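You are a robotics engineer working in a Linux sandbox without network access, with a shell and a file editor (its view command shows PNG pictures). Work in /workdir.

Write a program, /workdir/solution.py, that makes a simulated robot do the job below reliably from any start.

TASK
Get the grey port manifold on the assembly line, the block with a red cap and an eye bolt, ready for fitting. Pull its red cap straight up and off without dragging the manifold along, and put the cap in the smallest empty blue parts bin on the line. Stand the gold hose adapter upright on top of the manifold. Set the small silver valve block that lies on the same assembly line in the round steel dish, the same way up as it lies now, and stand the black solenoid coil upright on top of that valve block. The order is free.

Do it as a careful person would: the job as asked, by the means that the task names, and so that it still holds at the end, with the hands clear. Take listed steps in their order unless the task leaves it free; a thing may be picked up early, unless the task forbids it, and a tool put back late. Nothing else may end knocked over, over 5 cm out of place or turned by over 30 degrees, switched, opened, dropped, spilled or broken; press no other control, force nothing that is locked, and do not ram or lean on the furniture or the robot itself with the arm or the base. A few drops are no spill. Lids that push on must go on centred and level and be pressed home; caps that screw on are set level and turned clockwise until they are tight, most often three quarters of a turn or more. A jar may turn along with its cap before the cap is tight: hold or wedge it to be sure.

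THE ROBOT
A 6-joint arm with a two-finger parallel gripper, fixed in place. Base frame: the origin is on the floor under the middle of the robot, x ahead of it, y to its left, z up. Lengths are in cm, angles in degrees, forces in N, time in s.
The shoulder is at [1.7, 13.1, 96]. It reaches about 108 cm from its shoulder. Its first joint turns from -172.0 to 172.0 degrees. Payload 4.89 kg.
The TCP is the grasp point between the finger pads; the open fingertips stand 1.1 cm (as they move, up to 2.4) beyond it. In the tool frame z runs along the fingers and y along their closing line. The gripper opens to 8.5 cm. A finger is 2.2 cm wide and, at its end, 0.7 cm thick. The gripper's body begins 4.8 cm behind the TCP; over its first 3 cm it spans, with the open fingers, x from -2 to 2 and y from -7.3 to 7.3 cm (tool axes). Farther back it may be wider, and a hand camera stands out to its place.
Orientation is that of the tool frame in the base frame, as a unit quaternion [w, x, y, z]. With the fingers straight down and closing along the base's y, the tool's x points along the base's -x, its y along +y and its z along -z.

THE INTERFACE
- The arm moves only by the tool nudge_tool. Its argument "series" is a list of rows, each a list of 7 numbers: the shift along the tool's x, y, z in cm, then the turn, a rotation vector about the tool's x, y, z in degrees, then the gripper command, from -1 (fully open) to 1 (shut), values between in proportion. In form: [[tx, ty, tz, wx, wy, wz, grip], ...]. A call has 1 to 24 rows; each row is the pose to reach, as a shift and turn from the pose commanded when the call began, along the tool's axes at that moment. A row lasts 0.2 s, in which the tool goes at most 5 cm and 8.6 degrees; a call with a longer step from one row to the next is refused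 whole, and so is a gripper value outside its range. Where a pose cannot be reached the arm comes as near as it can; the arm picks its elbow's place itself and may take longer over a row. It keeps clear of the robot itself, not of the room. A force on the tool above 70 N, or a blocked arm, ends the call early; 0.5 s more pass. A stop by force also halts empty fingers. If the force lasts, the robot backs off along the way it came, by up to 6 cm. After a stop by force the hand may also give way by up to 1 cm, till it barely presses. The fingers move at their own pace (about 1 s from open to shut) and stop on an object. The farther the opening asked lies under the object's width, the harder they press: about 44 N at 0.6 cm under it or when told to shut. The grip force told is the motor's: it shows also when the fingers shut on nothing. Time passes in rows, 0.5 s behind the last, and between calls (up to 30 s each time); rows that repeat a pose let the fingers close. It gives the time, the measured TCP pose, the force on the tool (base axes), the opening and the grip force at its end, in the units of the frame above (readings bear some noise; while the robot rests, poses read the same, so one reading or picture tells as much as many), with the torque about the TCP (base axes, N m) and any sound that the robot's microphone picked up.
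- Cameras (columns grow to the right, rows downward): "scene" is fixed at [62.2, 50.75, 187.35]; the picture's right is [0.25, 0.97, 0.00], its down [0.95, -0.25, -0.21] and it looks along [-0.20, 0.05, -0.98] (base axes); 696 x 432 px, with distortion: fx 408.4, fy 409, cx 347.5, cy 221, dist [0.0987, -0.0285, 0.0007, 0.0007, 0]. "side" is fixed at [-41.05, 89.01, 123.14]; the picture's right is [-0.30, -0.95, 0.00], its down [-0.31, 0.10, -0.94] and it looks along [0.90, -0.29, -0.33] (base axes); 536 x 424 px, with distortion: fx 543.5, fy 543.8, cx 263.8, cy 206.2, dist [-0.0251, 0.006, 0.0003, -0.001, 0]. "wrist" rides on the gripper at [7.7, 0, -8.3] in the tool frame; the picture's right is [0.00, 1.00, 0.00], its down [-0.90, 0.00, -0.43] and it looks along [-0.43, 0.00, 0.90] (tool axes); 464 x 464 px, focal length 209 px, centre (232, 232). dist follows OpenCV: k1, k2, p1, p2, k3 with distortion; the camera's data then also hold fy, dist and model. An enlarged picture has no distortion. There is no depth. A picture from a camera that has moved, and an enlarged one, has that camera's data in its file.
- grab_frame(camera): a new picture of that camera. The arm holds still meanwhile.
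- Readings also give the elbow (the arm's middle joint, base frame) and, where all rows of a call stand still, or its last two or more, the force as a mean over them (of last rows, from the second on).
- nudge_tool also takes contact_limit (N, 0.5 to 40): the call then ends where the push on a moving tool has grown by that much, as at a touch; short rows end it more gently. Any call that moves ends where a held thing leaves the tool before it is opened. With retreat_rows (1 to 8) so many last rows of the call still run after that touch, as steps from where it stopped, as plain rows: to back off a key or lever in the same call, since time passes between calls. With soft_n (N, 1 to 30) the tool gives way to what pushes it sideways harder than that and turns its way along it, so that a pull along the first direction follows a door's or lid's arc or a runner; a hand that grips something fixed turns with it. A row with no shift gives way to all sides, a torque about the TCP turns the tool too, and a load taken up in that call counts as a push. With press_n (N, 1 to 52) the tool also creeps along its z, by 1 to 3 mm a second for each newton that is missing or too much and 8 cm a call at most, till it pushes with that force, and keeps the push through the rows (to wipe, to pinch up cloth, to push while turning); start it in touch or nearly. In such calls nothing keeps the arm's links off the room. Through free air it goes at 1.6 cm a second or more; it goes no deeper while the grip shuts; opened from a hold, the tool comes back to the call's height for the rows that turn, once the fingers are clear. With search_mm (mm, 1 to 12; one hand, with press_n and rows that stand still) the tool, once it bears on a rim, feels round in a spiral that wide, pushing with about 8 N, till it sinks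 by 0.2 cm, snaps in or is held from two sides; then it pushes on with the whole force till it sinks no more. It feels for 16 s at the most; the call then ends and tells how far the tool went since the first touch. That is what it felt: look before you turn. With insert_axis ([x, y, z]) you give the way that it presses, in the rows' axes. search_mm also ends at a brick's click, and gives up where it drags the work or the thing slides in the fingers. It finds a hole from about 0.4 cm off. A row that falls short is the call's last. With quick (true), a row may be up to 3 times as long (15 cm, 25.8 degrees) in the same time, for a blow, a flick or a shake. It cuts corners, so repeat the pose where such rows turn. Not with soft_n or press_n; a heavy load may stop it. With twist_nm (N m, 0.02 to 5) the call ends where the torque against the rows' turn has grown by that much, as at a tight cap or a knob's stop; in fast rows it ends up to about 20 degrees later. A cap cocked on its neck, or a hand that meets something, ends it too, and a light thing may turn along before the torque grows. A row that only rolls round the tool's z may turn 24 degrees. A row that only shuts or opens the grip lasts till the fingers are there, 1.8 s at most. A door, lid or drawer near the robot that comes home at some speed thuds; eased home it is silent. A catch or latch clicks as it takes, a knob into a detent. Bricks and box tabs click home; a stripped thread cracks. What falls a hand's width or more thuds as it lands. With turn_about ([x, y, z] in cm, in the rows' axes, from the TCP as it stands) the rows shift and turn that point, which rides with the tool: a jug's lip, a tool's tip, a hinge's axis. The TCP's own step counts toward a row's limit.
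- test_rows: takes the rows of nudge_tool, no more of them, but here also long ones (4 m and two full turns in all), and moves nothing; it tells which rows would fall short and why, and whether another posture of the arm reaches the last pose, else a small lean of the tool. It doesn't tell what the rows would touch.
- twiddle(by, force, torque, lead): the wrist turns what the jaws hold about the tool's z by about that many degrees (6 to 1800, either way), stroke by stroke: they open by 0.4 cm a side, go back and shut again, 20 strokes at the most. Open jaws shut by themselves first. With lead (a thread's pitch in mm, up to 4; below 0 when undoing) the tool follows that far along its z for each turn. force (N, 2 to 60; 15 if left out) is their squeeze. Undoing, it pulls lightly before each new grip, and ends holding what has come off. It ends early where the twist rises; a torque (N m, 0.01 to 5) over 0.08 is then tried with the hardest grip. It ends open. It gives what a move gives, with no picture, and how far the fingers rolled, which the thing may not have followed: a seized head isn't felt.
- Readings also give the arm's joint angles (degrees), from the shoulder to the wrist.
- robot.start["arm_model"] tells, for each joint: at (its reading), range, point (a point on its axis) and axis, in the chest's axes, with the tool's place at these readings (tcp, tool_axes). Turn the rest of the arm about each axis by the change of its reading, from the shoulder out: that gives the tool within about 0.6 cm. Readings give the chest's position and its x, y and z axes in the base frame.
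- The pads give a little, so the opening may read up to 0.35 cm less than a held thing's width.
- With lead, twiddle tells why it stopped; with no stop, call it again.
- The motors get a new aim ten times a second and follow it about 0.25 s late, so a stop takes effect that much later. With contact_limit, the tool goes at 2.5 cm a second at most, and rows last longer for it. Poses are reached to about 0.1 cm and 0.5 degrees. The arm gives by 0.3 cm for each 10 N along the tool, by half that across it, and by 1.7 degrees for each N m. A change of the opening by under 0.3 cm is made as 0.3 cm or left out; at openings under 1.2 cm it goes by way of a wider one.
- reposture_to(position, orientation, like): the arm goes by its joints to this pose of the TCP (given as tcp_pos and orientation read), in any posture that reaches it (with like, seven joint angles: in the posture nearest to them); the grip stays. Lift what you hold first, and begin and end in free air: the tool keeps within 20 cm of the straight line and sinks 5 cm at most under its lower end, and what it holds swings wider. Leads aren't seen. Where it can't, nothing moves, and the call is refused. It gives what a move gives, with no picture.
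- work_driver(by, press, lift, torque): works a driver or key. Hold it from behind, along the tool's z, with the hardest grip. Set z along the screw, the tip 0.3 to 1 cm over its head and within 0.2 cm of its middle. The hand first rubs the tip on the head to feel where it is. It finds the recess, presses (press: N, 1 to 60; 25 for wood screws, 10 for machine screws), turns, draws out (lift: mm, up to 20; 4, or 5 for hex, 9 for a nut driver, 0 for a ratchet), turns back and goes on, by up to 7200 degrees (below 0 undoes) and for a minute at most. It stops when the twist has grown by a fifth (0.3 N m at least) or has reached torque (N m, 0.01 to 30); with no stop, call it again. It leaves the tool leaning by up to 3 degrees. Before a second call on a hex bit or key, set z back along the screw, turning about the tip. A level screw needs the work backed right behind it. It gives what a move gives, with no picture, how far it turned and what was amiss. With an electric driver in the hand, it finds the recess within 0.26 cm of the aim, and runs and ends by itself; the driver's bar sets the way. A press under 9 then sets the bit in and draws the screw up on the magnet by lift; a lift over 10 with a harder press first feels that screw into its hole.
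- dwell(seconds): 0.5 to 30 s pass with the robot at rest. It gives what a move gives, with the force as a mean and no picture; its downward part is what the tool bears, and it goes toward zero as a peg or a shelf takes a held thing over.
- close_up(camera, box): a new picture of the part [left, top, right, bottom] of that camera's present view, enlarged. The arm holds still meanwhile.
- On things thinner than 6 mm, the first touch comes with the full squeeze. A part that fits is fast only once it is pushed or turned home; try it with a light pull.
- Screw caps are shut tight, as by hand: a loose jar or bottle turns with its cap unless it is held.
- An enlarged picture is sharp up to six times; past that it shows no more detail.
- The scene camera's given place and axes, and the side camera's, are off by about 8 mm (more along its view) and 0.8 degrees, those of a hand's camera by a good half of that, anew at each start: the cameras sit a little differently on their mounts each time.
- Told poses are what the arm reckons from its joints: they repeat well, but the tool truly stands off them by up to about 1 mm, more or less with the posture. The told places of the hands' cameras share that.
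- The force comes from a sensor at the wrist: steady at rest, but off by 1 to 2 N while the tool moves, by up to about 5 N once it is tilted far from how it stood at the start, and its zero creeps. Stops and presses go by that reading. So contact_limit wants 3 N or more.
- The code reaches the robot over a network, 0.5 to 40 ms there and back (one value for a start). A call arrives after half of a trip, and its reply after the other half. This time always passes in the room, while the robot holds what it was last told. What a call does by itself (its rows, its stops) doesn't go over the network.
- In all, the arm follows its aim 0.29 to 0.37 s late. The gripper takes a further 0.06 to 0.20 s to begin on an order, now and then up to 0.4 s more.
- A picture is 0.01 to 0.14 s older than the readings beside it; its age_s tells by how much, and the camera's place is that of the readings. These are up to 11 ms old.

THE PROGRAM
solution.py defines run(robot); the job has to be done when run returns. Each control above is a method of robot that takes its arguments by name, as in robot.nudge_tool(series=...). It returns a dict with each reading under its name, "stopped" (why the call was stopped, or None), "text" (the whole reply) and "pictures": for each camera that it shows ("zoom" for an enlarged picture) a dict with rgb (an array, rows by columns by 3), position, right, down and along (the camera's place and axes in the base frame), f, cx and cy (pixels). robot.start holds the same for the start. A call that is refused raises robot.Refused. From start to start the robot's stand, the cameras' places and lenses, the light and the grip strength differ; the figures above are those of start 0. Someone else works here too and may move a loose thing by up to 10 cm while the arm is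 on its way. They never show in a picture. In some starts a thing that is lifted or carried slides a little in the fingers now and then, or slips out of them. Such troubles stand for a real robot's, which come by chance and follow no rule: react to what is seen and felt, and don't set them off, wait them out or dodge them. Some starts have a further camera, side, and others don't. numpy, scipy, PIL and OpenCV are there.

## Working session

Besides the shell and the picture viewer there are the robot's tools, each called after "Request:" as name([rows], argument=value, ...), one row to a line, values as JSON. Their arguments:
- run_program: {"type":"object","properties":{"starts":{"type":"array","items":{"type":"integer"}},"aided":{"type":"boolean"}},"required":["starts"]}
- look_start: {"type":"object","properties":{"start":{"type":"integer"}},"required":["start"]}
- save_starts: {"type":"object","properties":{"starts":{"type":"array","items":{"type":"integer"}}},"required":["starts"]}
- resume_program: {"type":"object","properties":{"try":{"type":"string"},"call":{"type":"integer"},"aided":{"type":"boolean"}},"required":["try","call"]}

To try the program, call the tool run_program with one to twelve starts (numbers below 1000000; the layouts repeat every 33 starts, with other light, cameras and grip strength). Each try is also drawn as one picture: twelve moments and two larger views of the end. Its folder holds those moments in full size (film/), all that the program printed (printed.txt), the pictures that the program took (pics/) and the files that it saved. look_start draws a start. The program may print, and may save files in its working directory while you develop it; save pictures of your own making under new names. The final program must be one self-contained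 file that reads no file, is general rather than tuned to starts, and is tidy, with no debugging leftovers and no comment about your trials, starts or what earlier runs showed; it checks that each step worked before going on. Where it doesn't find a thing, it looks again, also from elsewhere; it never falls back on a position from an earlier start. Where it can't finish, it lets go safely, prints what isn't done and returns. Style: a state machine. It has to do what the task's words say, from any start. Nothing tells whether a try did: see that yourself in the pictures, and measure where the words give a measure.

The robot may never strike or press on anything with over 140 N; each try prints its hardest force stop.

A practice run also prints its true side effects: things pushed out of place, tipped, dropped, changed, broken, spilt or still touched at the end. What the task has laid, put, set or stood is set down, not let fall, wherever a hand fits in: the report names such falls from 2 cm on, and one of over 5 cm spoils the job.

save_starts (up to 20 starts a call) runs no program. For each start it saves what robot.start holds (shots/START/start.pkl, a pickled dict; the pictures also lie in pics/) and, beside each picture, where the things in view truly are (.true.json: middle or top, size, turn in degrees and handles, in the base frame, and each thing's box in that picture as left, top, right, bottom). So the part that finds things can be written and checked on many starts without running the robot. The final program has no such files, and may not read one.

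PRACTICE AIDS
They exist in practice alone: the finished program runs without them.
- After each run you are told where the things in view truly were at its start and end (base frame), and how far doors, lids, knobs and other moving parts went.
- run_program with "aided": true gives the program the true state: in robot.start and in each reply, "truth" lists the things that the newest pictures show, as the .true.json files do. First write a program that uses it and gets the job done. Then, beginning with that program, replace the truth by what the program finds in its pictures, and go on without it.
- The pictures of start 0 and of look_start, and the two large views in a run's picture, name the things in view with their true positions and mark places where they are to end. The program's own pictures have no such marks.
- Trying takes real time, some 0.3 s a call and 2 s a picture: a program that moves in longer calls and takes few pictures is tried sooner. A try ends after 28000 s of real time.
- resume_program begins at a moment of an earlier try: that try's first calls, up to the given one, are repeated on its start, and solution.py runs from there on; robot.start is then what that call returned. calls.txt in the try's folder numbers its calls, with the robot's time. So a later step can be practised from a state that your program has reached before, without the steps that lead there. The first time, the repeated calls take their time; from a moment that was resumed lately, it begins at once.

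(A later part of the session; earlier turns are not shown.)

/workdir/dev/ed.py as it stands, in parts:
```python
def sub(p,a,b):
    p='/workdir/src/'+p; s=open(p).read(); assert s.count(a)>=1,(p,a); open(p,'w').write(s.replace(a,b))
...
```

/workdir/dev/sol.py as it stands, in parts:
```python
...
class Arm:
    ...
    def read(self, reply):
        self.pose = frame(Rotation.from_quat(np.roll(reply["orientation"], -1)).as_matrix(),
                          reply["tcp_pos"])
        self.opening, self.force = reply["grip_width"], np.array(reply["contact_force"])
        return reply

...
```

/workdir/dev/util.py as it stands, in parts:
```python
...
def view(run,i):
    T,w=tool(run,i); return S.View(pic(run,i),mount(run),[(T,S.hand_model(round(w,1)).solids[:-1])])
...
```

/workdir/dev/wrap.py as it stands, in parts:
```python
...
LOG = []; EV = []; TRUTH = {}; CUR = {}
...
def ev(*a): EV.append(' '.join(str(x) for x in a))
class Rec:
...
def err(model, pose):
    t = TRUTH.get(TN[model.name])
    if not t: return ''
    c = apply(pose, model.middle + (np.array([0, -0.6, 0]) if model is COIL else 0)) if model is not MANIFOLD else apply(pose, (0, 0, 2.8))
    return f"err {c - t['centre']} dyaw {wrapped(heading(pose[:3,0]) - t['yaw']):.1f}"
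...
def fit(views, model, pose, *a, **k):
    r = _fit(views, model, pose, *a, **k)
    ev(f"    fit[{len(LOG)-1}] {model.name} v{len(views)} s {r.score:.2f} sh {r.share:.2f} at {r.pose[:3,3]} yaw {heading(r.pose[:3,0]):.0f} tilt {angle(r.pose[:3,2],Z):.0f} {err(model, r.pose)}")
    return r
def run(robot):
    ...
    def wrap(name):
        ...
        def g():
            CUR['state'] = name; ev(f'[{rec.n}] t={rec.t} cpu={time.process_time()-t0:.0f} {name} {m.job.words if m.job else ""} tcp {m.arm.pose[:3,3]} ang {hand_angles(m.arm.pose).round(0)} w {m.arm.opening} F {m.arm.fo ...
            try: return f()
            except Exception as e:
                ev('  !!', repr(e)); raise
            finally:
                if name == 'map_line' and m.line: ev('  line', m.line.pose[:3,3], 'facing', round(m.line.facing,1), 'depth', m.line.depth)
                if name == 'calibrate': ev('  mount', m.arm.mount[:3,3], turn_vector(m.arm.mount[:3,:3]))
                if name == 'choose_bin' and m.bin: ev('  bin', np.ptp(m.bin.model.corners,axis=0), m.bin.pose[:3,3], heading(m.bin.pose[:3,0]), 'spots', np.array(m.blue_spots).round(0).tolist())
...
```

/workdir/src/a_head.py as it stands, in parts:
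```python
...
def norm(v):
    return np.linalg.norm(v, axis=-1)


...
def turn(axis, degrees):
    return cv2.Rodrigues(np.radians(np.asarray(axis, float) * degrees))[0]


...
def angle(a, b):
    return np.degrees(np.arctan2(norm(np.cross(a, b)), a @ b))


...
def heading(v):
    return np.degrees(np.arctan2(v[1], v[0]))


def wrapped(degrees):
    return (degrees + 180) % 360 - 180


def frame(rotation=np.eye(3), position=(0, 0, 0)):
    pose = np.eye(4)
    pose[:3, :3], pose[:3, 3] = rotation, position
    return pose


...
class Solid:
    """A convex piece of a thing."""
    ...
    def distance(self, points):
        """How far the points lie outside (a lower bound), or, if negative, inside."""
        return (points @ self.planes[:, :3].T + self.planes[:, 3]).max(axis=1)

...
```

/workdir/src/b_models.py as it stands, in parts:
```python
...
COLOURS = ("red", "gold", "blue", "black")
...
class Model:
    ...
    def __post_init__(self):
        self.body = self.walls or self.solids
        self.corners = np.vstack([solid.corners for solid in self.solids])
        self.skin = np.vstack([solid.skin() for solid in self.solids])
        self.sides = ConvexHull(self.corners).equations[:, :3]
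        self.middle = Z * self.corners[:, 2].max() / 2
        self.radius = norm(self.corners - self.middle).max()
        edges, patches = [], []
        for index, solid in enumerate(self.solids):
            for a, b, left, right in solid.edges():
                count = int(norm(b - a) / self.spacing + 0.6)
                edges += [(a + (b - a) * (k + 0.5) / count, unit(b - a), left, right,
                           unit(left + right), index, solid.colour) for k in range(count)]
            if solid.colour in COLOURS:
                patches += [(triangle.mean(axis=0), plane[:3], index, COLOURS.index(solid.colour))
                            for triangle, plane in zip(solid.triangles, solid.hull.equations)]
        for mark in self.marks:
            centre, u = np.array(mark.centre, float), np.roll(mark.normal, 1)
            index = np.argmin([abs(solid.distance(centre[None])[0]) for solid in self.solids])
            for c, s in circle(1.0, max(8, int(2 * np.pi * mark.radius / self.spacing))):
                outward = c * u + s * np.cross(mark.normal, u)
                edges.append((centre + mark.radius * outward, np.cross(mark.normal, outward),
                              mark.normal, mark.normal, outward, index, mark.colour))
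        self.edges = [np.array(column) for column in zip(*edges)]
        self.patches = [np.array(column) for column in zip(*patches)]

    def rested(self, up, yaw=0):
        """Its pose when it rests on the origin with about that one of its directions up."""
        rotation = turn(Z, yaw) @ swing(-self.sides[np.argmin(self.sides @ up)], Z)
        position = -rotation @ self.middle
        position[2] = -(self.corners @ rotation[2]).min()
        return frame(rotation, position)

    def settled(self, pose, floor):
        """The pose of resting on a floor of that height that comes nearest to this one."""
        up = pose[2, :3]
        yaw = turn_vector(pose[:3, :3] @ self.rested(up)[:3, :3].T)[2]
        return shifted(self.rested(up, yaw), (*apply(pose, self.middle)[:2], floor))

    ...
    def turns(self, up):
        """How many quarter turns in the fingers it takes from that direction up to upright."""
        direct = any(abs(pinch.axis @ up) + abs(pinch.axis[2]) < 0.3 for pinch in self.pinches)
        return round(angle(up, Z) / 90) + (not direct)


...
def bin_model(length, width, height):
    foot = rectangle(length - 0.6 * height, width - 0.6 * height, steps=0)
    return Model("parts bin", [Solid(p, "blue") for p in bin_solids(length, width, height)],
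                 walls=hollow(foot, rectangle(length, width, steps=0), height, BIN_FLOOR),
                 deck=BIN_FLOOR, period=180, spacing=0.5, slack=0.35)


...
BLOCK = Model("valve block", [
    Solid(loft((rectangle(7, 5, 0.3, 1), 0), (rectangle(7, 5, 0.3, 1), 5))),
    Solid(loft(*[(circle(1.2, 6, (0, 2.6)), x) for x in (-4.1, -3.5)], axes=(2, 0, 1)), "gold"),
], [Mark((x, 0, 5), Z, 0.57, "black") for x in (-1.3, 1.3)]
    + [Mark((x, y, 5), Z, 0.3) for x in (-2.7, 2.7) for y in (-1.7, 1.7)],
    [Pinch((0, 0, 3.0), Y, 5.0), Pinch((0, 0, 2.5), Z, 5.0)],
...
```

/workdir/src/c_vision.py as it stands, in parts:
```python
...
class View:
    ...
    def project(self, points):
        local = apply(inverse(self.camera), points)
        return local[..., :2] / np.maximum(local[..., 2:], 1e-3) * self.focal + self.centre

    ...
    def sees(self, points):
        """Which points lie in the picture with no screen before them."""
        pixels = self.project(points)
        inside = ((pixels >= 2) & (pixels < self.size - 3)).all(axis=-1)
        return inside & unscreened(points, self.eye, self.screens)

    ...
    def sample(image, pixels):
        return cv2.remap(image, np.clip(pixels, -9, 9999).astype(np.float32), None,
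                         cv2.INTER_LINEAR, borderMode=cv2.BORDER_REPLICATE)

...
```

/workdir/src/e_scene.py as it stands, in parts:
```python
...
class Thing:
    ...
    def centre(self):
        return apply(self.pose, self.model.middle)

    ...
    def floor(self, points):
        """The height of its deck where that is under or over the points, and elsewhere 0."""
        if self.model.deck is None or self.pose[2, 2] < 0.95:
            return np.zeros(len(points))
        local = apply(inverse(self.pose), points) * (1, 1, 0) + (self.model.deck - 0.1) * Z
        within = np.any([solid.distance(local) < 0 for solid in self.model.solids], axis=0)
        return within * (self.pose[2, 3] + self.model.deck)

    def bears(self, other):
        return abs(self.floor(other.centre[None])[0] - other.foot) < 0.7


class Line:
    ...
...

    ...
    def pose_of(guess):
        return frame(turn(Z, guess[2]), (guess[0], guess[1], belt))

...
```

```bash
            visible = view.sees(points)
            tone = view.sample(view.tone, view.project(points).reshape(*shape, 2)).reshape(-1, 3)
            beside = tone[visible & around]
            tone -= np.median(beside[beside.sum(axis=1) >= np.median(beside.sum(axis=1))], axis=0)
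            seen |= visible
            bare |= visible & (np.abs(tone.mean(axis=1)) < 0.25) & (np.ptp(tone, axis=1) < 0.07)

        def profile(cells, yaw):
            return np.histogram(offsets[cells] @ turn(Z, yaw)[:, 0], np.arange(-50, 50.5, 1))[0]

        yaws = heading(manifold.centre) + np.arange(-90, 90, 0.5)
        self.facing = max(yaws, key=lambda yaw: (profile(bare, yaw) ** 2).sum())
        covered = profile(bare, self.facing) < 0.5 * profile(seen, self.facing)
        front, back = -covered[:50][::-1].argmax(), covered[50:].argmax()
        if min(-front, back) < 4:
            raise Trouble("the belt cannot be made out")
        self.across = turn(Z, self.facing)[:, 0]
        self.pose = frame(turn(Z, self.facing), manifold.pose[:3, 3] + front * self.across)
        self.depth, self.things = back - front, [manifold]

        roomy = cv2.blur(bare.reshape(shape).astype(np.float32), (19, 19))[::6, ::6] > 0.97
        bays = apply(inverse(self.pose), points.reshape(*shape, 3)[::6, ::6][roomy])
        self.bays = bays[(bays[:, 0] > 6) & (bays[:, 0] < self.depth - 10)]

    def screens(self, but):
        return [(thing.pose, thing.model.body) for thing in self.things if thing is not but]

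    def relocate(self, thing, pose):
        """Notes where a thing is now; what rests on it has gone along."""
        for other in self.things:
            if thing.bears(other):
                self.relocate(other, pose @ inverse(thing.pose) @ other.pose)
        thing.pose, thing.fallen = pose, False

    def floor(self, points, but=None):
        """The height at which a thing would rest at each point: on the belt or on another thing."""
        floors = [thing.floor(points) for thing in self.things if thing is not but]
        return np.max([np.full(len(points), self.pose[2, 3]), *floors], axis=0)

    def places(self, point, reach, but=None):
        """Spots round the point where a thing may rest."""
        steps = np.arange(-reach, reach, 0.6)
        local = lattice(steps, steps, [0])
        local = local[norm(local) < reach] + apply(inverse(self.pose), point)
        places = apply(self.pose, local[(local[:, 0] > -1) & (local[:, 0] < self.depth + 10)])
        places[:, 2] = self.floor(places, but)
        return places

    def gaps(self, points, but, margin):
        """How near the points come to each part of the things that they come near to at all."""
        gaps = []
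        for thing in self.things:
            near = points[norm(points - thing.centre) < thing.model.radius + margin]
            if len(near) and thing is not but:
                near = apply(inverse(thing.pose), near)
                gaps += [solid.distance(near).min() for solid in thing.model.body]
        return gaps

    def cost(self, points, but, margin):
        """Grows as the points come within the margin of the machinery, the belt or a thing."""
        across, _, height = apply(inverse(self.pose), points).T
        machinery = [(self.depth - across).min(),
                     np.maximum(self.depth - OVERHANG - across, HEADROOM - height).min()]
        solid = [height.min()] + self.gaps(points, but, margin)
        shortfall = np.maximum(margin - np.array(machinery + solid), 0)
        sweeping = 0.2 * np.maximum(LITTER - height, 0).sum()
        return shortfall @ shortfall + sweeping + TOUCH * (min(solid) < 0.1)


def measure_bin(views, centre, belt):
    """The blue bin near the centre, shaped to its silhouettes, or None if they fit no bin."""
    directions, sightings = circle(1.0, 24).T, []
    for view in views:
        blobs = view.blobs("blue", 0.02 * view.size.prod())
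        if blobs:
            blob = blobs[np.argmin([norm(b.mean(axis=0) - view.project(centre)) for b in blobs])]
            sightings.append((view, (blob @ directions).max(axis=0)))
    if not sightings:
        return None

    def pose_of(guess):
        return frame(turn(Z, guess[2]), (guess[0], guess[1], belt))

    def misfit(guess):
        corners = apply(pose_of(guess), np.vstack(bin_solids(*guess[3:])))
        return np.hstack([((view.project(corners) @ directions).max(axis=0) - extents)
                          * norm(centre - view.eye) / view.focal for view, extents in sightings])

    results = [least_squares(misfit, (*centre[:2], yaw, 20, 15, 7), loss="soft_l1", f_scale=0.1,
                             bounds=([-np.inf] * 3 + [8, 8, 3], np.inf)) for yaw in (0, 45, 90, 135)]
    best = min(results, key=lambda result: result.cost)
    return Thing(bin_model(*best.x[3:]), pose_of(best.x)) if np.abs(best.fun).mean() < 0.5 else None


def looks_empty(views, parts_bin):
    """Whether nothing but blue shows through the bin's mouth."""
    x, y, height = parts_bin.model.corners.max(axis=0) - (1.5, 1.5, 0)
    mouth = apply(parts_bin.pose, lattice(np.arange(-x, x, 0.25), np.arange(-y, y, 0.25), [height]))
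    blue = np.hstack([view.sample(view.colour[..., COLOURS.index("blue")],
                                  view.project(mouth)[None])[0, view.sees(mouth)] for view in views])
    return len(blue) > len(mouth) / 2 and (blue < 0.3).mean() < 0.02
E
cat > src/f_plan.py <<'E'


# ---------------------------------------------------------------------------------- planning

STAND_OFF = 10.0                        # from how far the hand comes in, and how far it backs off
TAKING_SPARE, LEAVING_SPARE = 2.8, 1.8  # how much wider than a thing the fingers are opened


@dataclass
class Goals:
    """Poses at which a thing may be set down, in the frame of its carrier, and their costs."""
    carrier: object     # a thing, or the line itself
    local: list
    costs: list

    @functools.cached_property
    def stack(self):
        return np.array(self.local).reshape(-1, 4, 4)

    @property
    def poses(self):
        return self.carrier.pose @ self.stack


@dataclass(eq=False)
class Job:
    """To set one thing down in or on another, its carrier."""
    words: str
    thing: Thing
    carrier: Thing
    spots: list             # where to, in the carrier's frame; the first is the best
    leeway: float           # how far from there it may end
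    upright: bool = True
    yaw_step: int = 15
    after: "Job" = None     # what has to be done first
    set_down: bool = False  # whether the hand has let go of it there
    done: bool = False      # whether it has then been seen there
    setbacks: int = 0

    def in_place(self):
        middle = apply(inverse(self.carrier.pose), self.thing.centre)
        return (self.carrier.bears(self.thing) and norm(middle[:2] - self.spots[0]) < self.leeway
                and (angle(self.thing.pose[:3, 2], Z) < 6 or not self.upright))

    def goals(self):
        up = Z if self.upright else self.thing.pose[2, :3]
        stances = [self.thing.model.rested(up, yaw) for yaw in range(0, 360, self.yaw_step)]
        pairs = list(itertools.product(stances, np.array(self.spots)))
        return Goals(self.carrier,
                     [shifted(stance, (*spot, self.carrier.model.deck)) for stance, spot in pairs],
                     [0.3 * norm(spot - self.spots[0]) for _, spot in pairs])


@dataclass
class Grasp:
    hold: np.ndarray    # the thing's pose in the tool frame
    width: float

    def tool(self, pose):
        return pose @ inverse(self.hold)


def backed(tool, distance):
    return shifted(tool, -distance * tool[:3, 2])


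class Planner:
    """Chooses viewpoints, grasps and routes that keep the arm and its load clear."""

    LOOKS = [(0, 10), (55, 5), (-55, 5), (0, 35), (100, 0), (-100, 0), (0, -10), (40, 30),
             (-40, 30)]     # the hand's yaw, from facing the line, and its tilt

    def __init__(self, arm, line):
        self.arm, self.line = arm, line

    def reachable(self, *poses):
        """Whether the arm gets to these poses, its middle wrist joint keeping off the belt."""
        for tool in poses:
            sideways = np.cross(Z, tool[:3, 3])
            wrist = backed(tool, 24)[:3, 3] + 10 * unit(np.cross(sideways, tool[:3, 2]))
            if wrist[2] < self.line.pose[2, 3] + 9:
                return False
        return self.arm.can_follow(*poses)

    def hand_cost(self, tool, opening, but=None, margin=1.5):
        return self.line.cost(apply(tool, hand_model(round(opening, 1)).skin), but, margin)

    def hidden(self, thing, tool):
        """How much of the thing's outline other things hide from the camera."""
        eye = (tool @ self.arm.lens)[:3, 3]
        points = outline(thing.model, thing.pose, eye)[0]
        return 1 - unscreened(points, eye, self.line.screens(thing)).mean()

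    def viewpoints(self, point, distance, thing=None):
        """Hand poses from which the camera sees the point, or the thing there, from that far."""
        for yaw, tilt in self.LOOKS:
            aimed = self.arm.aimed(point, distance, self.line.facing + yaw, tilt)
            for tool in (shifted(aimed, -out * self.line.across) for out in range(0, 13, 2)):
                if self.hand_cost(tool, FULL_OPENING) < 0.5:
                    if (not thing or self.hidden(thing, tool) < 0.55) and self.reachable(tool):
                        yield tool
                    break

    def awkwardness(self, tools):
        yaw, tilt, roll = hand_angles(tools)
        yaw = wrapped(yaw - self.line.facing)
        too_far = (np.abs(yaw) > 140) | (np.abs(tilt) > 72) | (np.abs(roll) > 40)
        return (yaw / 80) ** 2 + ((tilt - 5) / 30) ** 2 + (roll / 10) ** 2 + TOUCH * too_far

    def access_cost(self, tool, width, spare, thing):
        """The cost of coming in to the pose, and of closing and opening the fingers there."""
        opening = min(width + spare, FULL_OPENING)
        return self.hand_cost(tool, width, thing, margin=0.4) + sum(
            self.hand_cost(backed(tool, back), opening, thing, margin)
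            for back, margin in ((0, 1.0), (2.5, 1.8), (5, 1.8), (STAND_OFF, 1.8)))

    def grasps(self, thing):
        """Yields the ways to take the thing where it is, each with its cost."""
        for pinch, sign, tilt in itertools.product(thing.model.pinches, (1, -1), range(-70, 55, 5)):
            axis, point = sign * thing.pose[:3, :3] @ pinch.axis, apply(thing.pose, pinch.point)
            rotation = hand_rotation(heading(axis) - 90, tilt)
            rotation = swing(rotation[:, 1], axis) @ rotation
            tip = fingertip(pinch.width)
            tool = backed(frame(rotation, point), tip - pinch.depth)
            tips = lattice(*np.outer((FINGER_WIDTH, pinch.width), (-0.5, 0.5)), [tip])
            tool[2, 3] += max(0, thing.foot + 0.4 - apply(tool, tips)[:, 2].min())
            cost = self.awkwardness(tool) + norm(pinch.point[:2])
            if cost < TOUCH:
                yield cost, Grasp(inverse(tool) @ thing.pose, pinch.width)

    def parking(self, thing):
        """Goals on the bare belt nearby, where the thing is as close to upright as can be."""
        model, line = thing.model, self.line
        here = apply(inverse(line.pose), thing.centre) * (1, 1, 0)
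        bays = [bay for bay in sorted(line.bays, key=lambda bay: norm(bay - here))
                if min(line.gaps(apply(line.pose, [bay + Z]), thing, 8), default=8) >= 8]
        options = list(itertools.product(bays[:12:3], (Z, X, -X, Y, -Y), range(0, 360, 15)))
        return Goals(line, [shifted(model.rested(up, yaw), bay) for bay, up, yaw in options],
                     [25 * model.turns(up) + 0.05 * norm(bay - here) for bay, up, _ in options])

    def goal_costs(self, thing, grasp, goals):
        tools = grasp.tool(goals.poses)
        turned = hand_angles(tools)[0] - hand_angles(grasp.tool(thing.pose))[0]
        return goals.costs + self.awkwardness(tools) + np.abs(wrapped(turned)) / 120

    def best_goal(self, thing, grasp, goals, bound=TOUCH):
        """The cheapest goal for the thing, thus held, and its cost, if that is under the bound."""
        poses, costs, best = goals.poses, self.goal_costs(thing, grasp, goals), None
        for index in np.argsort(costs)[:60]:
            if costs[index] >= bound:
                break
            tool = grasp.tool(poses[index])
            cost = costs[index] + self.access_cost(tool, grasp.width, LEAVING_SPARE, thing)
            if cost < bound and self.reachable(tool):
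                best, bound = poses[index], cost
        return best, bound

    def transfer(self, thing, goals, failed):
        """The best grasp that serves both to take the thing and to set it down at some goal.
        It is to be unlike the hand's poses in the tries that failed."""
        options, best, bound = [], None, TOUCH
        for cost, grasp in self.grasps(thing):
            tool = grasp.tool(thing.pose)
            least = self.goal_costs(thing, grasp, goals).min(initial=TOUCH)
            if least < TOUCH:
                cost += self.access_cost(tool, grasp.width, TAKING_SPARE, thing)
                for shift, twist in (apart(tool, other) for other in failed):
                    cost += 4 * max(0, 1 - shift / 2 - twist / 40)
                options.append((cost + least, cost, grasp, tool))
        for least, cost, grasp, tool in sorted(options, key=lambda option: option[0])[:100]:
            if least < bound:
                cost += 4 * self.hidden(thing, tool)
                goal, extra = self.best_goal(thing, grasp, goals, bound - cost)
                if goal is not None and self.reachable(backed(tool, STAND_OFF), tool):
                    best, bound = grasp, cost + extra
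        return best

    def route(self, goal, load=None):
        """Waypoints to the goal: out from the machinery if need be, up, across and down."""
        start, skin = self.arm.pose, hand_model(round(self.arm.opening, 1)).skin
        if load:
            skin = np.vstack([skin, apply(inverse(start) @ load.pose, load.model.skin)])
        best, bound = None, TOUCH
        detours = itertools.product((0, 3, 5, 7, 10), (0, 1.5, 3, 4.5, 7, 10, 15))
        for out, rise in sorted(detours, key=sum):
            height, cost = max(start[2, 3], goal[2, 3]) + rise, 0.5 * (out + rise)
            aside = shifted(start, -out * self.line.across)
            way = [aside, *(shifted(p, (height - p[2, 3]) * Z) for p in (aside, goal)), goal]
            for pose in stepping([start, *way], 2.0):
                if cost < bound:
                    cost += self.line.cost(apply(pose, skin), load, margin=2.0)
            if cost < bound and self.reachable(*way):
                best, bound = way, cost
        if best is None:
            raise Trouble("there is no clear way for the hand")
        return best
E
cat > src/g_mission.py <<'E'


# ---------------------------------------------------------------------------------- the job

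MOST_SETBACKS = 8   # in one job, before it is given up


class State(Enum):
    FIND_MANIFOLD = auto()
    MAP_LINE = auto()
    CALIBRATE = auto()
    SURVEY = auto()
    CHOOSE_BIN = auto()
    NEXT_JOB = auto()
    LOCATE = auto()
    APPROACH = auto()
    GRIP = auto()
    LIFT = auto()
    CARRY = auto()
    SET_DOWN = auto()
    RELEASE = auto()
    RECOVER = auto()
    FINISH = auto()
    DONE = auto()


class Mission:
    """The state machine. Each state is a method that checks its work and returns the next state."""

    def __init__(self, robot):
        self.arm, self.refused = Arm(robot), robot.Refused
        self.line = self.planner = None
        self.manifold, self.cap, self.bin = Thing(MANIFOLD), Thing(CAP), Thing(None)
        self.parts = adapter, coil, block, dish = [Thing(m) for m in (ADAPTER, COIL, BLOCK, DISH)]
        uncap = Job("the red cap into the smallest empty bin", self.cap, self.bin,
                    list(itertools.product((0, -1.2, 1.2), repeat=2)), np.inf, upright=False)
        lay = Job("the valve block into the dish", block, dish, [(0, 0)], 2.2)
        self.jobs = [
            uncap,
            Job("the adapter onto the manifold", adapter, self.manifold, [(2.4, 0)], 2.0,
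                after=uncap),
            lay,
            Job("the coil onto the valve block", coil, block, [(0, 0)], 1.3, yaw_step=90,
                after=lay)]
        self.agenda = self.jobs + self.jobs[:-1]    # the second round checks that all still holds
        self.job = self.goals = self.grasp = self.goal = self.load = self.hover = None
        self.blue_spots, self.failed_grips = [], []
        self.setbacks, self.failed_state = Counter(), None

    def run(self):
        state = State.FIND_MANIFOLD
        while state is not State.DONE:
            try:
                state = getattr(self, state.name.lower())()
            except (Trouble, self.refused) as trouble:
                print(f"Setback in {state.name}: {trouble}.")
                state = self.after_setback(state)
        undone = [job.words for job in self.jobs if not job.done]
        print("Not done: " + "; ".join(undone) + "." if undone else "All done.")

    def after_setback(self, state):
        self.setbacks[state] += 1
        self.failed_state = state
        if state is State.FINISH:
            return State.DONE
        if self.job:
            self.job.setbacks += 1
            return State.RECOVER if self.job.setbacks < MOST_SETBACKS + 4 else State.FINISH
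        if self.setbacks[state] < 3:
            return state
        without = {State.SURVEY: State.CHOOSE_BIN, State.CHOOSE_BIN: State.NEXT_JOB}
        return without.get(state, State.FINISH)

    # ------------------------------------------------------------------ looking and moving

    def follow_load(self):
        if self.load:
            self.load.pose = self.arm.pose @ self.grasp.hold

    def look(self, point=None, radius=None, at=None):
        """A view in which the hand, and the known things but the one looked at, are screens."""
        self.follow_load()
        screens = [(self.arm.pose, hand_model(round(self.arm.opening, 1)).solids[:-1])]
        screens += self.line.screens(at) if self.line else []
        return View(self.arm.picture(point, radius), self.arm.mount, screens)

    def look_at(self, thing):
        return self.look(thing.centre, thing.model.radius + 1.5, thing)

    def travel(self, goal):
        self.arm.open_to(FULL_OPENING)
        self.arm.move(*self.planner.route(goal))

    def recognise(self, thing, least_share=0.4, any_way_round=True):
        """Whether the thing shows from here where it should be; if so, its pose is refined."""
        view = self.look_at(thing)
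        fits = [fit([view], thing.model, spun(thing.pose, turn(Z, yaw), thing.centre))
                for yaw in range(0, 360, thing.model.likeness if any_way_round else 360)]
        best = max(fits, key=lambda f: f.evidence + 5 * (f is fits[0]))
        if best.score < GOOD_FIT or best.share < least_share:
            return False
        self.line.relocate(thing, best.pose)
        return True

    def confirm(self, thing):
        """Goes to see whether the thing is still where it was."""
        if not thing.fallen:
            for viewpoint in itertools.islice(self.planner.viewpoints(thing.centre, 27, thing), 2):
                self.travel(viewpoint)
                if self.recognise(thing):
                    return True
        return False

    def seek(self, thing):
        """Searches ever wider round where the thing was, each time from another viewpoint."""
        model, views, guesses = thing.model, [], []
        viewpoints = self.planner.viewpoints(thing.centre, 32)
        for viewpoint, reach in zip(viewpoints, (14, 14, 14, 22, 30, 45)):
            self.travel(viewpoint)
            views = views[-1:] + [self.look(thing.centre, reach + 3, thing)]
            places = self.line.places(thing.centre, reach, thing)
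            guesses = guesses[-6:] + search(views[-1], model, model.stances(model.ups), places)
            fits = [self.pin_down(views, thing, guess) for guess in guesses if len(views) == 2]
            fits = [f for f in fits if f.score > GOOD_FIT and f.share > 0.35]
            if fits:
                pose = max(fits, key=lambda f: f.evidence * (1 + 0.05 * f.pose[2, 2])).pose
                flipped = spun(pose, turn(pose[:3, 1], 180), apply(pose, model.middle))
                if model.reversible and apart(flipped, thing.pose)[1] < apart(pose, thing.pose)[1]:
                    pose = flipped
                return self.line.relocate(thing, pose)
        raise Trouble(f"the {model.name} is not to be found")

    def pin_down(self, views, thing, guess):
        """The fit from the guess on; the thing rests flat unless it clearly leans on something."""
        model = thing.model
        if not model.pinches:
            return fit(views, model, guess)
        leaning = fit(views, model, guess, FREE)
        floor = self.line.floor(apply(leaning.pose, [model.middle]), thing)[0]
        resting = fit(views, model, model.settled(leaning.pose, floor))
        return resting if resting.score > leaning.score - 0.08 else leaning

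    def find_again(self, thing):
        """Looks for the thing where it was, then where its carrier has gone, then all round."""
        if self.confirm(thing):
            return
        for carrier in self.line.things:
            if carrier.bears(thing):
                self.find_again(carrier)
                if self.confirm(thing):
                    return
        self.seek(thing)

    # ------------------------------------------------------------------ getting to know the line

    def find_manifold(self):
        """Looks round from on high for a red spot with a manifold under it."""
        arm, tilt = self.arm, 5 + 10 * self.setbacks[State.FIND_MANIFOLD]
        height = max(arm.pose[2, 3], arm.robot.start["chest position"][2] + 22)
        arm.move(shifted(arm.pose, (height - arm.pose[2, 3]) * Z))
        arm.open_to(FULL_OPENING)
        first = heading(arm.pose[:3, 3])
        for bearing in [first] + sorted(range(-120, 121, 40), key=lambda b: abs(b - first)):
            way = [frame(hand_rotation(b, tilt), turn(Z, b) @ (55, 0, height))
                   for b in np.linspace(heading(arm.pose[:3, 3]), bearing, 6)[1:]]
            if arm.can_follow(*way):
                arm.move(*way)
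                view = self.look()
                if any(self.manifold_under(view, blob) for blob in view.blobs("red", 25)[:6]):
                    return State.MAP_LINE
        raise Trouble("no manifold with a red cap is in sight")

    def manifold_under(self, view, blob):
        """Whether a close look shows the red patch to be the manifold's cap."""
        ray, distance = view.ray(blob.mean(axis=0)), 2.9 * view.focal / np.sqrt(len(blob))
        if distance < 15 or ray[2] > -0.4:
            return False
        close = self.look(view.eye + distance * ray, 15)
        stances = [frame(s[:3, :3], -s[:3, :3] @ (PORT + CAP.middle)) for s in MANIFOLD.stances()]
        places = view.eye + np.outer(distance * np.arange(0.7, 1.5, 0.01), ray)
        fits = [fit([close], MANIFOLD, guess, UPRIGHT)
                for guess in search(close, MANIFOLD, stances, places)]
        fits = [f for f in fits if f.score > GOOD_FIT and f.share > 0.6]
        if fits:
            self.manifold.pose = max(fits, key=lambda f: f.score).pose
        return bool(fits)

    def map_line(self):
        """Finds how the belt runs and how far back it is free, still from on high."""
        centre, height, views = self.manifold.centre, self.arm.pose[2, 3], []
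        offset = 12 + 5 * self.setbacks[State.MAP_LINE]
        for swerve in (60, 0, -60):
            place = centre - offset * turn(Z, heading(centre) + swerve)[:, 0]
            viewpoint = frame(hand_rotation(heading(centre), 5), (*place[:2], height))
            if self.arm.can_follow(viewpoint):
                self.arm.move(viewpoint)
            views.append(self.look())
        self.line = Line(views, self.manifold)
        self.planner = Planner(self.arm, self.line)
        return State.CALIBRATE

    def calibrate(self):
        """Finds how the camera truly sits on the hand, from several views of the manifold."""
        manifold, views = self.manifold, []
        if self.setbacks[State.CALIBRATE]:
            self.seek(manifold)
        for viewpoint in itertools.islice(self.planner.viewpoints(manifold.centre, 26), 5):
            self.travel(viewpoint)
            views.append(self.look_at(manifold))
        pose = fit(views, MANIFOLD, manifold.pose, UPRIGHT, reach=1.6, calibrate=True).pose
        if len(views) < 3 or min(rate([v], MANIFOLD, pose).score for v in views) < GOOD_FIT:
            raise Trouble("the views of the manifold do not agree")
        self.arm.mount, self.line.pose[2, 3] = views[0].mount, pose[2, 3]
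        manifold.pose, self.cap.pose = pose, pose @ frame(position=PORT)
        self.line.things.append(self.cap)
        return State.SURVEY

    def survey(self):
        """Goes along the line, as far as the arm reaches, to find the other things and the bins."""
        line, again = self.line, self.setbacks[State.SURVEY]
        for point in self.sweep(again):
            view = self.look()
            for part in self.parts:
                if part not in line.things:
                    self.spot(part, view, line.places(point, 26))
            self.note_blue(view)
        missing = [part.model.name for part in self.parts if part not in line.things]
        if missing:
            raise Trouble("not found: " + ", ".join(missing))
        return State.CHOOSE_BIN

    def sweep(self, again):
        """Takes the camera from stretch to stretch of the belt, and yields the middle of each."""
        line = self.line
        for along in np.arange(-140, 140, 28) + 14 * again:
            point = apply(line.pose, (line.depth / 2, along, 0))
            viewpoint = self.arm.aimed(point, 42, line.facing + (0, 25, -25)[again], 10 + 8 * again)
            if self.planner.reachable(viewpoint):
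                self.travel(viewpoint)
                yield point

    def spot(self, part, view, places):
        """Notes the part as found if the view suggests it and a close look bears that out."""
        guesses = search(view, part.model, part.model.stances(), places, keep=4)
        fits = sorted((fit([view], part.model, guess) for guess in guesses), key=lambda f: -f.score)
        for rough in fits[:2]:
            part.pose = rough.pose
            if rough.score > 0.45 and self.recognise(part, least_share=0.7):
                self.line.things.append(part)
                return

    def note_blue(self, view):
        for blob in view.blobs("blue", 300):
            ray = view.ray(blob.mean(axis=0))
            spot = view.eye + ray * (self.line.pose[2, 3] + 4 - view.eye[2]) / min(ray[2], -0.1)
            if 0 < apply(inverse(self.line.pose), spot)[0] < self.line.depth + 20:
                self.blue_spots.append(spot)

    def choose_bin(self):
        """Measures each blue bin, looks into it, and takes the smallest empty one."""
        if self.setbacks[State.CHOOSE_BIN]:
            self.blue_spots = []
            for _ in self.sweep(self.setbacks[State.CHOOSE_BIN]):
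                self.note_blue(self.look())
        bins, empties = [], []
        for spot in self.blue_spots:
            if all(norm(spot - other.centre) > other.model.radius for other in bins):
                views = []
                for viewpoint in itertools.islice(self.planner.viewpoints(spot, 36), 3):
                    self.travel(viewpoint)
                    views.append(self.look(spot, 20))
                found = measure_bin(views, spot, self.line.pose[2, 3])
                if found:
                    bins.append(found)
                    empties += [found] if looks_empty(views, found) else []
        if not empties:
            raise Trouble("there is no empty blue bin within reach")
        smallest = min(empties, key=lambda thing: thing.model.radius)
        self.bin.model, self.bin.pose = smallest.model, smallest.pose
        self.line.things += [self.bin] + [other for other in bins if other is not smallest]
        return State.NEXT_JOB

    # ------------------------------------------------------------------ moving one thing

    def next_job(self):
        while self.agenda:
            job = self.job = self.agenda.pop(0)
            ready = job.after is None or job.after.done or job.done
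            if ready and job.thing in self.line.things and job.carrier in self.line.things:
                self.failed_grips = []
                return State.LOCATE
        return State.FINISH

    def locate(self):
        """Looks at the carrier and the thing; if it is not in place, plans how to take it."""
        job, thing = self.job, self.job.thing
        if job.setbacks >= MOST_SETBACKS:
            return State.NEXT_JOB
        job.done = False
        self.find_again(job.carrier)
        if not (job.set_down and self.recognise(thing)):
            self.find_again(thing)
        job.done = job.set_down and job.in_place()
        if job.done or any(thing.bears(other) for other in self.line.things):
            return State.NEXT_JOB
        if job.set_down:
            job.set_down = False
            job.setbacks += 1
        self.goals = job.goals()
        self.grasp = self.planner.transfer(thing, self.goals, self.failed_grips)
        if self.grasp is None:
            job.setbacks += 1
            self.goals = self.planner.parking(thing)
            self.grasp = self.planner.transfer(thing, self.goals, self.failed_grips)
        if self.grasp is None:
            raise Trouble(f"there is no way to take the {thing.model.name}")
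        return State.APPROACH

    def approach(self):
        """Comes in by stages, and looks at each whether the thing is still there."""
        arm, thing, grasp = self.arm, self.job.thing, self.grasp
        self.travel(backed(grasp.tool(thing.pose), STAND_OFF))
        arm.open_to(min(grasp.width + TAKING_SPARE, FULL_OPENING))
        depth = fingertip(arm.opening) - apply(grasp.hold, thing.model.corners)[:, 2].min()
        for distance in (depth + 0.7, 0):
            if not self.recognise(thing, least_share=0.25, any_way_round=False):
                raise Trouble(f"the {thing.model.name} is no longer where it was")
            arm.move(backed(grasp.tool(thing.pose), distance), pace=0.5, contact_limit=5)
        seen = fit([self.look_at(thing)], thing.model, thing.pose, UPRIGHT)
        if seen.score < GOOD_FIT or apart(seen.pose, thing.pose)[0] > 1:
            raise Trouble(f"the {thing.model.name} is not between the fingers")
        return State.GRIP

    def grip(self):
        arm = self.arm
        arm.open_to(0)
        if abs(arm.opening - self.grasp.width) > 0.8:
            raise Trouble(f"the fingers did not close on the {self.job.thing.model.name}")
        arm.held_width, self.load = arm.opening, self.job.thing
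        return State.LIFT

    def lift(self):
        """Lifts slowly and straight up, which also pulls the cap off."""
        arm, before = self.arm, self.arm.force[2]
        arm.move(shifted(arm.pose, (2.5 if self.load is self.cap else 1.7) * Z), pace=0.25)
        if self.load is self.cap and before - arm.force[2] > 8:
            raise Trouble("the cap does not come off")
        return State.CARRY

    def carry(self):
        """Brings the thing over its goal, and checks from there that the carrier has stayed."""
        self.follow_load()
        self.goal, _ = self.planner.best_goal(self.load, self.grasp, self.goals)
        if self.goal is None:
            raise Trouble(f"there is no way to set the {self.load.model.name} down")
        way = self.planner.route(shifted(self.grasp.tool(self.goal), 2 * Z), self.load)
        self.arm.move(*way[:-1], pace=2.0)
        carrier = self.goals.carrier
        if carrier is not self.line:
            if rate([self.look_at(carrier)], carrier.model, carrier.pose).score < 0.45:
                raise Trouble(f"the {carrier.model.name} is no longer where it was")
        return State.SET_DOWN

    def set_down(self):
        """Sees how the thing sits in the fingers now, and lowers it until it touches."""
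        arm, thing, self.hover = self.arm, self.load, self.arm.pose
        view = self.look_at(thing)
        seen = fit([view], thing.model, thing.pose, (1, 0.1, 1, 0, 10, 0), arm.pose[:3, :3])
        if seen.score > max(GOOD_FIT, rate([view], thing.model, thing.pose).score + 0.15):
            self.grasp.hold = inverse(arm.pose) @ seen.pose
        tool, before = self.grasp.tool(self.goal), np.inf
        arm.move(shifted(tool, (arm.pose[2, 3] - tool[2, 3]) * Z), pace=1.0)
        for _ in range(4):
            if not arm.feel(shifted(tool, -1.5 * Z), pace=0.5, contact_limit=4.5):
                break
            early = arm.pose[2, 3] - tool[2, 3]
            if early < 0.4 or before - 0.2 < early < 2.3:   # an early touch has to repeat
                return State.RELEASE
            before = early
        raise Trouble(f"the {thing.model.name} did not touch down where it should")

    def release(self):
        self.load.pose, self.load = self.goal, None
        self.job.set_down = self.goals.carrier is self.job.carrier
        self.let_go()
        self.arm.move(backed(self.arm.pose, STAND_OFF), pace=1.0)
        return State.LOCATE

    def let_go(self):
        self.arm.open_to(min(self.grasp.width + LEAVING_SPARE, FULL_OPENING))

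    def recover(self):
        """Sets down what is held, or notes where it fell, and backs off for a fresh look."""
        arm, held = self.arm, self.arm.settle()
        if self.failed_state in (State.APPROACH, State.GRIP):
            self.failed_grips.append(self.grasp.tool(self.job.thing.pose))
        self.follow_load()
        if held and self.load and self.failed_state in (State.CARRY, State.SET_DOWN):
            if self.failed_state is State.SET_DOWN:
                arm.move(self.hover, pace=1.0)
            if self.goals.carrier is not self.line:
                self.goals = self.planner.parking(self.load)
                return State.CARRY
        if held and self.load:
            arm.feel(shifted(arm.pose, -20 * Z), pace=0.5, contact_limit=4.5)
        if self.load:
            thing, self.load = self.load, None
            floor = self.line.floor(thing.centre[None], thing)[0]
            thing.pose, thing.fallen = thing.model.settled(thing.pose, floor), True
        if held:
            self.let_go()
        if arm.pose[2, 3] < self.line.pose[2, 3] + 16:
            arm.feel(backed(arm.pose, STAND_OFF), contact_limit=15)
        return State.LOCATE

    def finish(self):
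        """Takes the hand up and away from the work."""
        if self.line:
            along = apply(inverse(self.line.pose), self.arm.pose[:3, 3])[1]
            point = apply(self.line.pose, (0, along, 32))
            self.travel(frame(hand_rotation(self.line.facing, 10), point))
        return State.DONE


def run(robot):
    Mission(robot).run()
E
dev/mk.sh; awk 'length>100{print FILENAME": "FNR": "length}' src/*.py; python3 - <<'E'
from util import *
for m in (S.CAP,S.ADAPTER,S.COIL,S.BLOCK):
    print(m.name,[(u.tolist(),m.turns(u),round(S.angle(m.rested(u)[2,:3],u),1),m.rested(u)[2,3].round(2)) for u in (S.Z,-S.Z,S.X,-S.X,S.Y,-S.Y)])
E
```

```text
1483 dev/sol.py
src/e_scene.py: 135: 101
src/e_scene.py: 145: 101
red cap [([0.0, 0.0, 1.0], 0, np.float64(0.0), np.float64(-0.0)), ([-0.0, -0.0, -1.0], 2, np.float64(0.0), np.float64(2.2)), ([1.0, 0.0, 0.0], 1, np.float64(12.9), np.float64(1.61)), ([-1.0, -0.0, -0.0], 1, np.float64(12.9), np.float64(1.61)), ([0.0, 1.0, 0.0], 1, np.float64(0.0), np.float64(1.61)), ([-0.0, -1.0, -0.0], 1, np.float64(0.0), np.float64(1.61))]
hose adapter [([0.0, 0.0, 1.0], 0, np.float64(0.0), np.float64(-0.0)), ([-0.0, -0.0, -1.0], 2, np.float64(0.0), np.float64(3.8)), ([1.0, 0.0, 0.0], 1, np.float64(18.0), np.float64(1.68)), ([-1.0, -0.0, -0.0], 1, np.float64(18.0), np.float64(1.68)), ([0.0, 1.0, 0.0], 1, np.float64(0.0), np.float64(1.35)), ([-0.0, -1.0, -0.0], 1, np.float64(0.0), np.float64(1.35))]
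solenoid coil [([0.0, 0.0, 1.0], 0, np.float64(0.0), np.float64(-0.0)), ([-0.0, -0.0, -1.0], 2, np.float64(0.0), np.float64(5.2)), ([1.0, 0.0, 0.0], 1, np.float64(0.0), np.float64(2.2)), ([-1.0, -0.0, -0.0], 1, np.float64(0.0), np.float64(2.2)), ([0.0, 1.0, 0.0], 1, np.float64(0.0), np.float64(3.35)), ([-0.0, -1.0, -0.0], 1, np.float64(0.0), np.float64(2.2))]
valve block [([0.0, 0.0, 1.0], 0, np.float64(0.0), np.float64(-0.0)), ([-0.0, -0.0, -1.0], 2, np.float64(0.0), np.float64(5.0)), ([1.0, 0.0, 0.0], 1, np.float64(0.0), np.float64(4.1)), ([-1.0, -0.0, -0.0], 1, np.float64(0.0), np.float64(3.5)), ([0.0, 1.0, 0.0], 2, np.float64(0.0), np.float64(2.5)), ([-0.0, -1.0, -0.0], 2, np.float64(0.0), np.float64(2.5))]
```

```bash
cd /workdir; export PYTHONPATH=/workdir/dev:$PYTHONPATH; python3 - <<'E'
from ed import *
sub('b_models.py','''        self.sides = ConvexHull(self.corners).equations[:, :3]
        self.middle = Z * self.corners[:, 2].max() / 2
        self.radius = norm(self.corners - self.middle).max()
''','''        self.middle = Z * self.corners[:, 2].max() / 2
        self.radius = norm(self.corners - self.middle).max()
        whole = Solid(self.corners - self.middle)
        normals, offsets = whole.planes[:, :3], whole.planes[:, 3:]
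        self.sides = normals[whole.distance(-offsets * normals) < 0.003]    # it can rest on these
''')
sub('e_scene.py','''        return abs(self.floor(other.centre[None])[0] - other.foot) < 0.7''','''        return other is not self and abs(self.floor(other.centre[None])[0] - other.foot) < 0.7''')
sub('e_scene.py','''    results = [least_squares(misfit, (*centre[:2], yaw, 20, 15, 7), loss="soft_l1", f_scale=0.1,
                             bounds=([-np.inf] * 3 + [8, 8, 3], np.inf)) for yaw in (0, 45, 90, 135)]
    best = min(results, key=lambda result: result.cost)
    return Thing(bin_model(*best.x[3:]), pose_of(best.x)) if np.abs(best.fun).mean() < 0.5 else None
''','''    bounds = ([-np.inf] * 3 + [8, 8, 3], np.inf)
    results = [least_squares(misfit, (*centre[:2], yaw, 20, 15, 7), bounds=bounds,
                             loss="soft_l1", f_scale=0.1) for yaw in (0, 45, 90, 135)]
    best = min(results, key=lambda result: result.cost)
    return Thing(bin_model(*best.x[3:]), pose_of(best.x)) if np.abs(best.fun).mean() < 0.5 else None
''')
sub('e_scene.py','''    blue = np.hstack([view.sample(view.colour[..., COLOURS.index("blue")],
                                  view.project(mouth)[None])[0, view.sees(mouth)] for view in views])
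''','''    colours = [v.sample(v.colour, v.project(mouth)[None])[0, v.sees(mouth)] for v in views]
    blue = np.vstack(colours)[:, COLOURS.index("blue")]
''')
sub('f_plan.py','''    local: list
    costs: list

    @functools.cached_property
    def stack(self):
        return np.array(self.local).reshape(-1, 4, 4)

    @property
    def poses(self):
        return self.carrier.pose @ self.stack
''','''    local: np.ndarray
    costs: np.ndarray

    def __post_init__(self):
        self.local, self.costs = np.reshape(self.local, (-1, 4, 4)), np.array(self.costs)

    @property
    def poses(self):
        return self.carrier.pose @ self.local
''')
s=open('/workdir/dev/wrap.py').read()
s=s.replace('''def run(robot):''','''_rate = rate
def rate(views, model, pose):
    r = _rate(views, model, pose)
    import sys
    who = sys._getframe(1).f_code.co_name
    if who in ('carry', 'set_down'): ev(f"    rate[{len(LOG)-1}] {who} {model.name} s {r.score:.2f} sh {r.share:.2f} {err(model, pose)}")
    return r
def run(robot):''',1)
s=s.replace("""return f"err {c - t['centre']} dyaw {wrapped(heading(pose[:3,0]) - t['yaw']):.1f}\"""","""return f"err {c - t['centre']} dyaw {wrapped(heading(pose[:3,0]) - t['yaw']):.0f} ttilt {t['tilt']}\"""")
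s=s.replace("sh {r.share:.2f} at","sh {r.share:.2f} ev {r.evidence:.0f} at")
s=s.replace("{m.job.words if m.job else \"\"}","{m.job.thing.model.name if m.job else \"\"}")
s=s.replace("'depth', m.line.depth)","'depth', m.line.depth, 'bays', len(m.line.bays))")
open('/workdir/dev/wrap.py','w').write(s)
E
dev/mk.sh; awk 'length>100{print FILENAME": "FNR": "length}' src/*.py; python3 - <<'E'
from util import *
for m in (S.CAP,S.ADAPTER,S.COIL,S.BLOCK,S.MANIFOLD,S.DISH,S.bin_model(17,12.5,6)):
    print(m.name,len(m.sides),[(m.turns(u),float(round(S.angle(m.rested(u)[2,:3],u),1)),float(m.rested(u)[2,3].round(2))) for u in (S.Z,-S.Z,S.X,-S.X,S.Y,-S.Y)])
P=S.frame(S.turn(S.Z,140)@S.turn(S.X,84),(3,4,5)); print(S.BLOCK.settled(P,78)); print(P)
E
grep -n "ttilt" dev/wrap.py | head -2
```

```text
1485 dev/sol.py
red cap 16 [(0, 0.0, -0.0), (2, 0.0, 2.2), (1, 17.6, 1.65), (1, 17.6, 1.65), (1, 12.2, 1.65), (1, 12.2, 1.65)]
hose adapter 16 [(0, 0.0, -0.0), (2, 0.0, 3.8), (1, 18.0, 1.68), (1, 18.0, 1.68), (1, 8.4, 1.47), (1, 8.4, 1.47)]
solenoid coil 10 [(0, 0.0, -0.0), (2, 0.0, 5.2), (1, 0.0, 2.2), (1, 0.0, 2.2), (1, 0.0, 3.35), (1, 0.0, 2.2)]
valve block 14 [(0, 0.0, -0.0), (2, 0.0, 5.0), (1, 0.0, 4.1), (1, 0.0, 3.5), (2, 0.0, 2.5), (2, 0.0, 2.5)]
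manifold 5 [(1, 0.0, -0.0), (3, 34.4, 7.98), (2, 2.6, 6.19), (2, 55.6, 7.98), (2, 35.6, 6.88), (2, 35.6, 6.88)]
steel dish 34 [(1, 0.0, -0.0), (3, 0.0, 4.15), (2, 12.2, 6.45), (2, 12.2, 6.45), (2, 12.2, 6.45), (2, 12.2, 6.45)]
parts bin 6 [(1, 0.0, -0.0), (3, 0.0, 6.0), (2, 23.8, 5.72), (2, 23.8, 5.72), (2, 23.8, 3.66), (2, 23.8, 3.66)]
[[-0.76  0.    0.64  2.99]
 [ 0.64 -0.    0.76  3.99]
 [ 0.    1.    0.   80.5 ]
 [ 0.    0.    0.    1.  ]]
[[-0.77 -0.07  0.64  3.  ]
 [ 0.64 -0.08  0.76  4.  ]
 [ 0.    0.99  0.1   5.  ]
 [ 0.    0.    0.    1.  ]]
28:    return f"err {c - t['centre']} dyaw {wrapped(heading(pose[:3,0]) - t['yaw']):.0f} ttilt {t['tilt']}"
```

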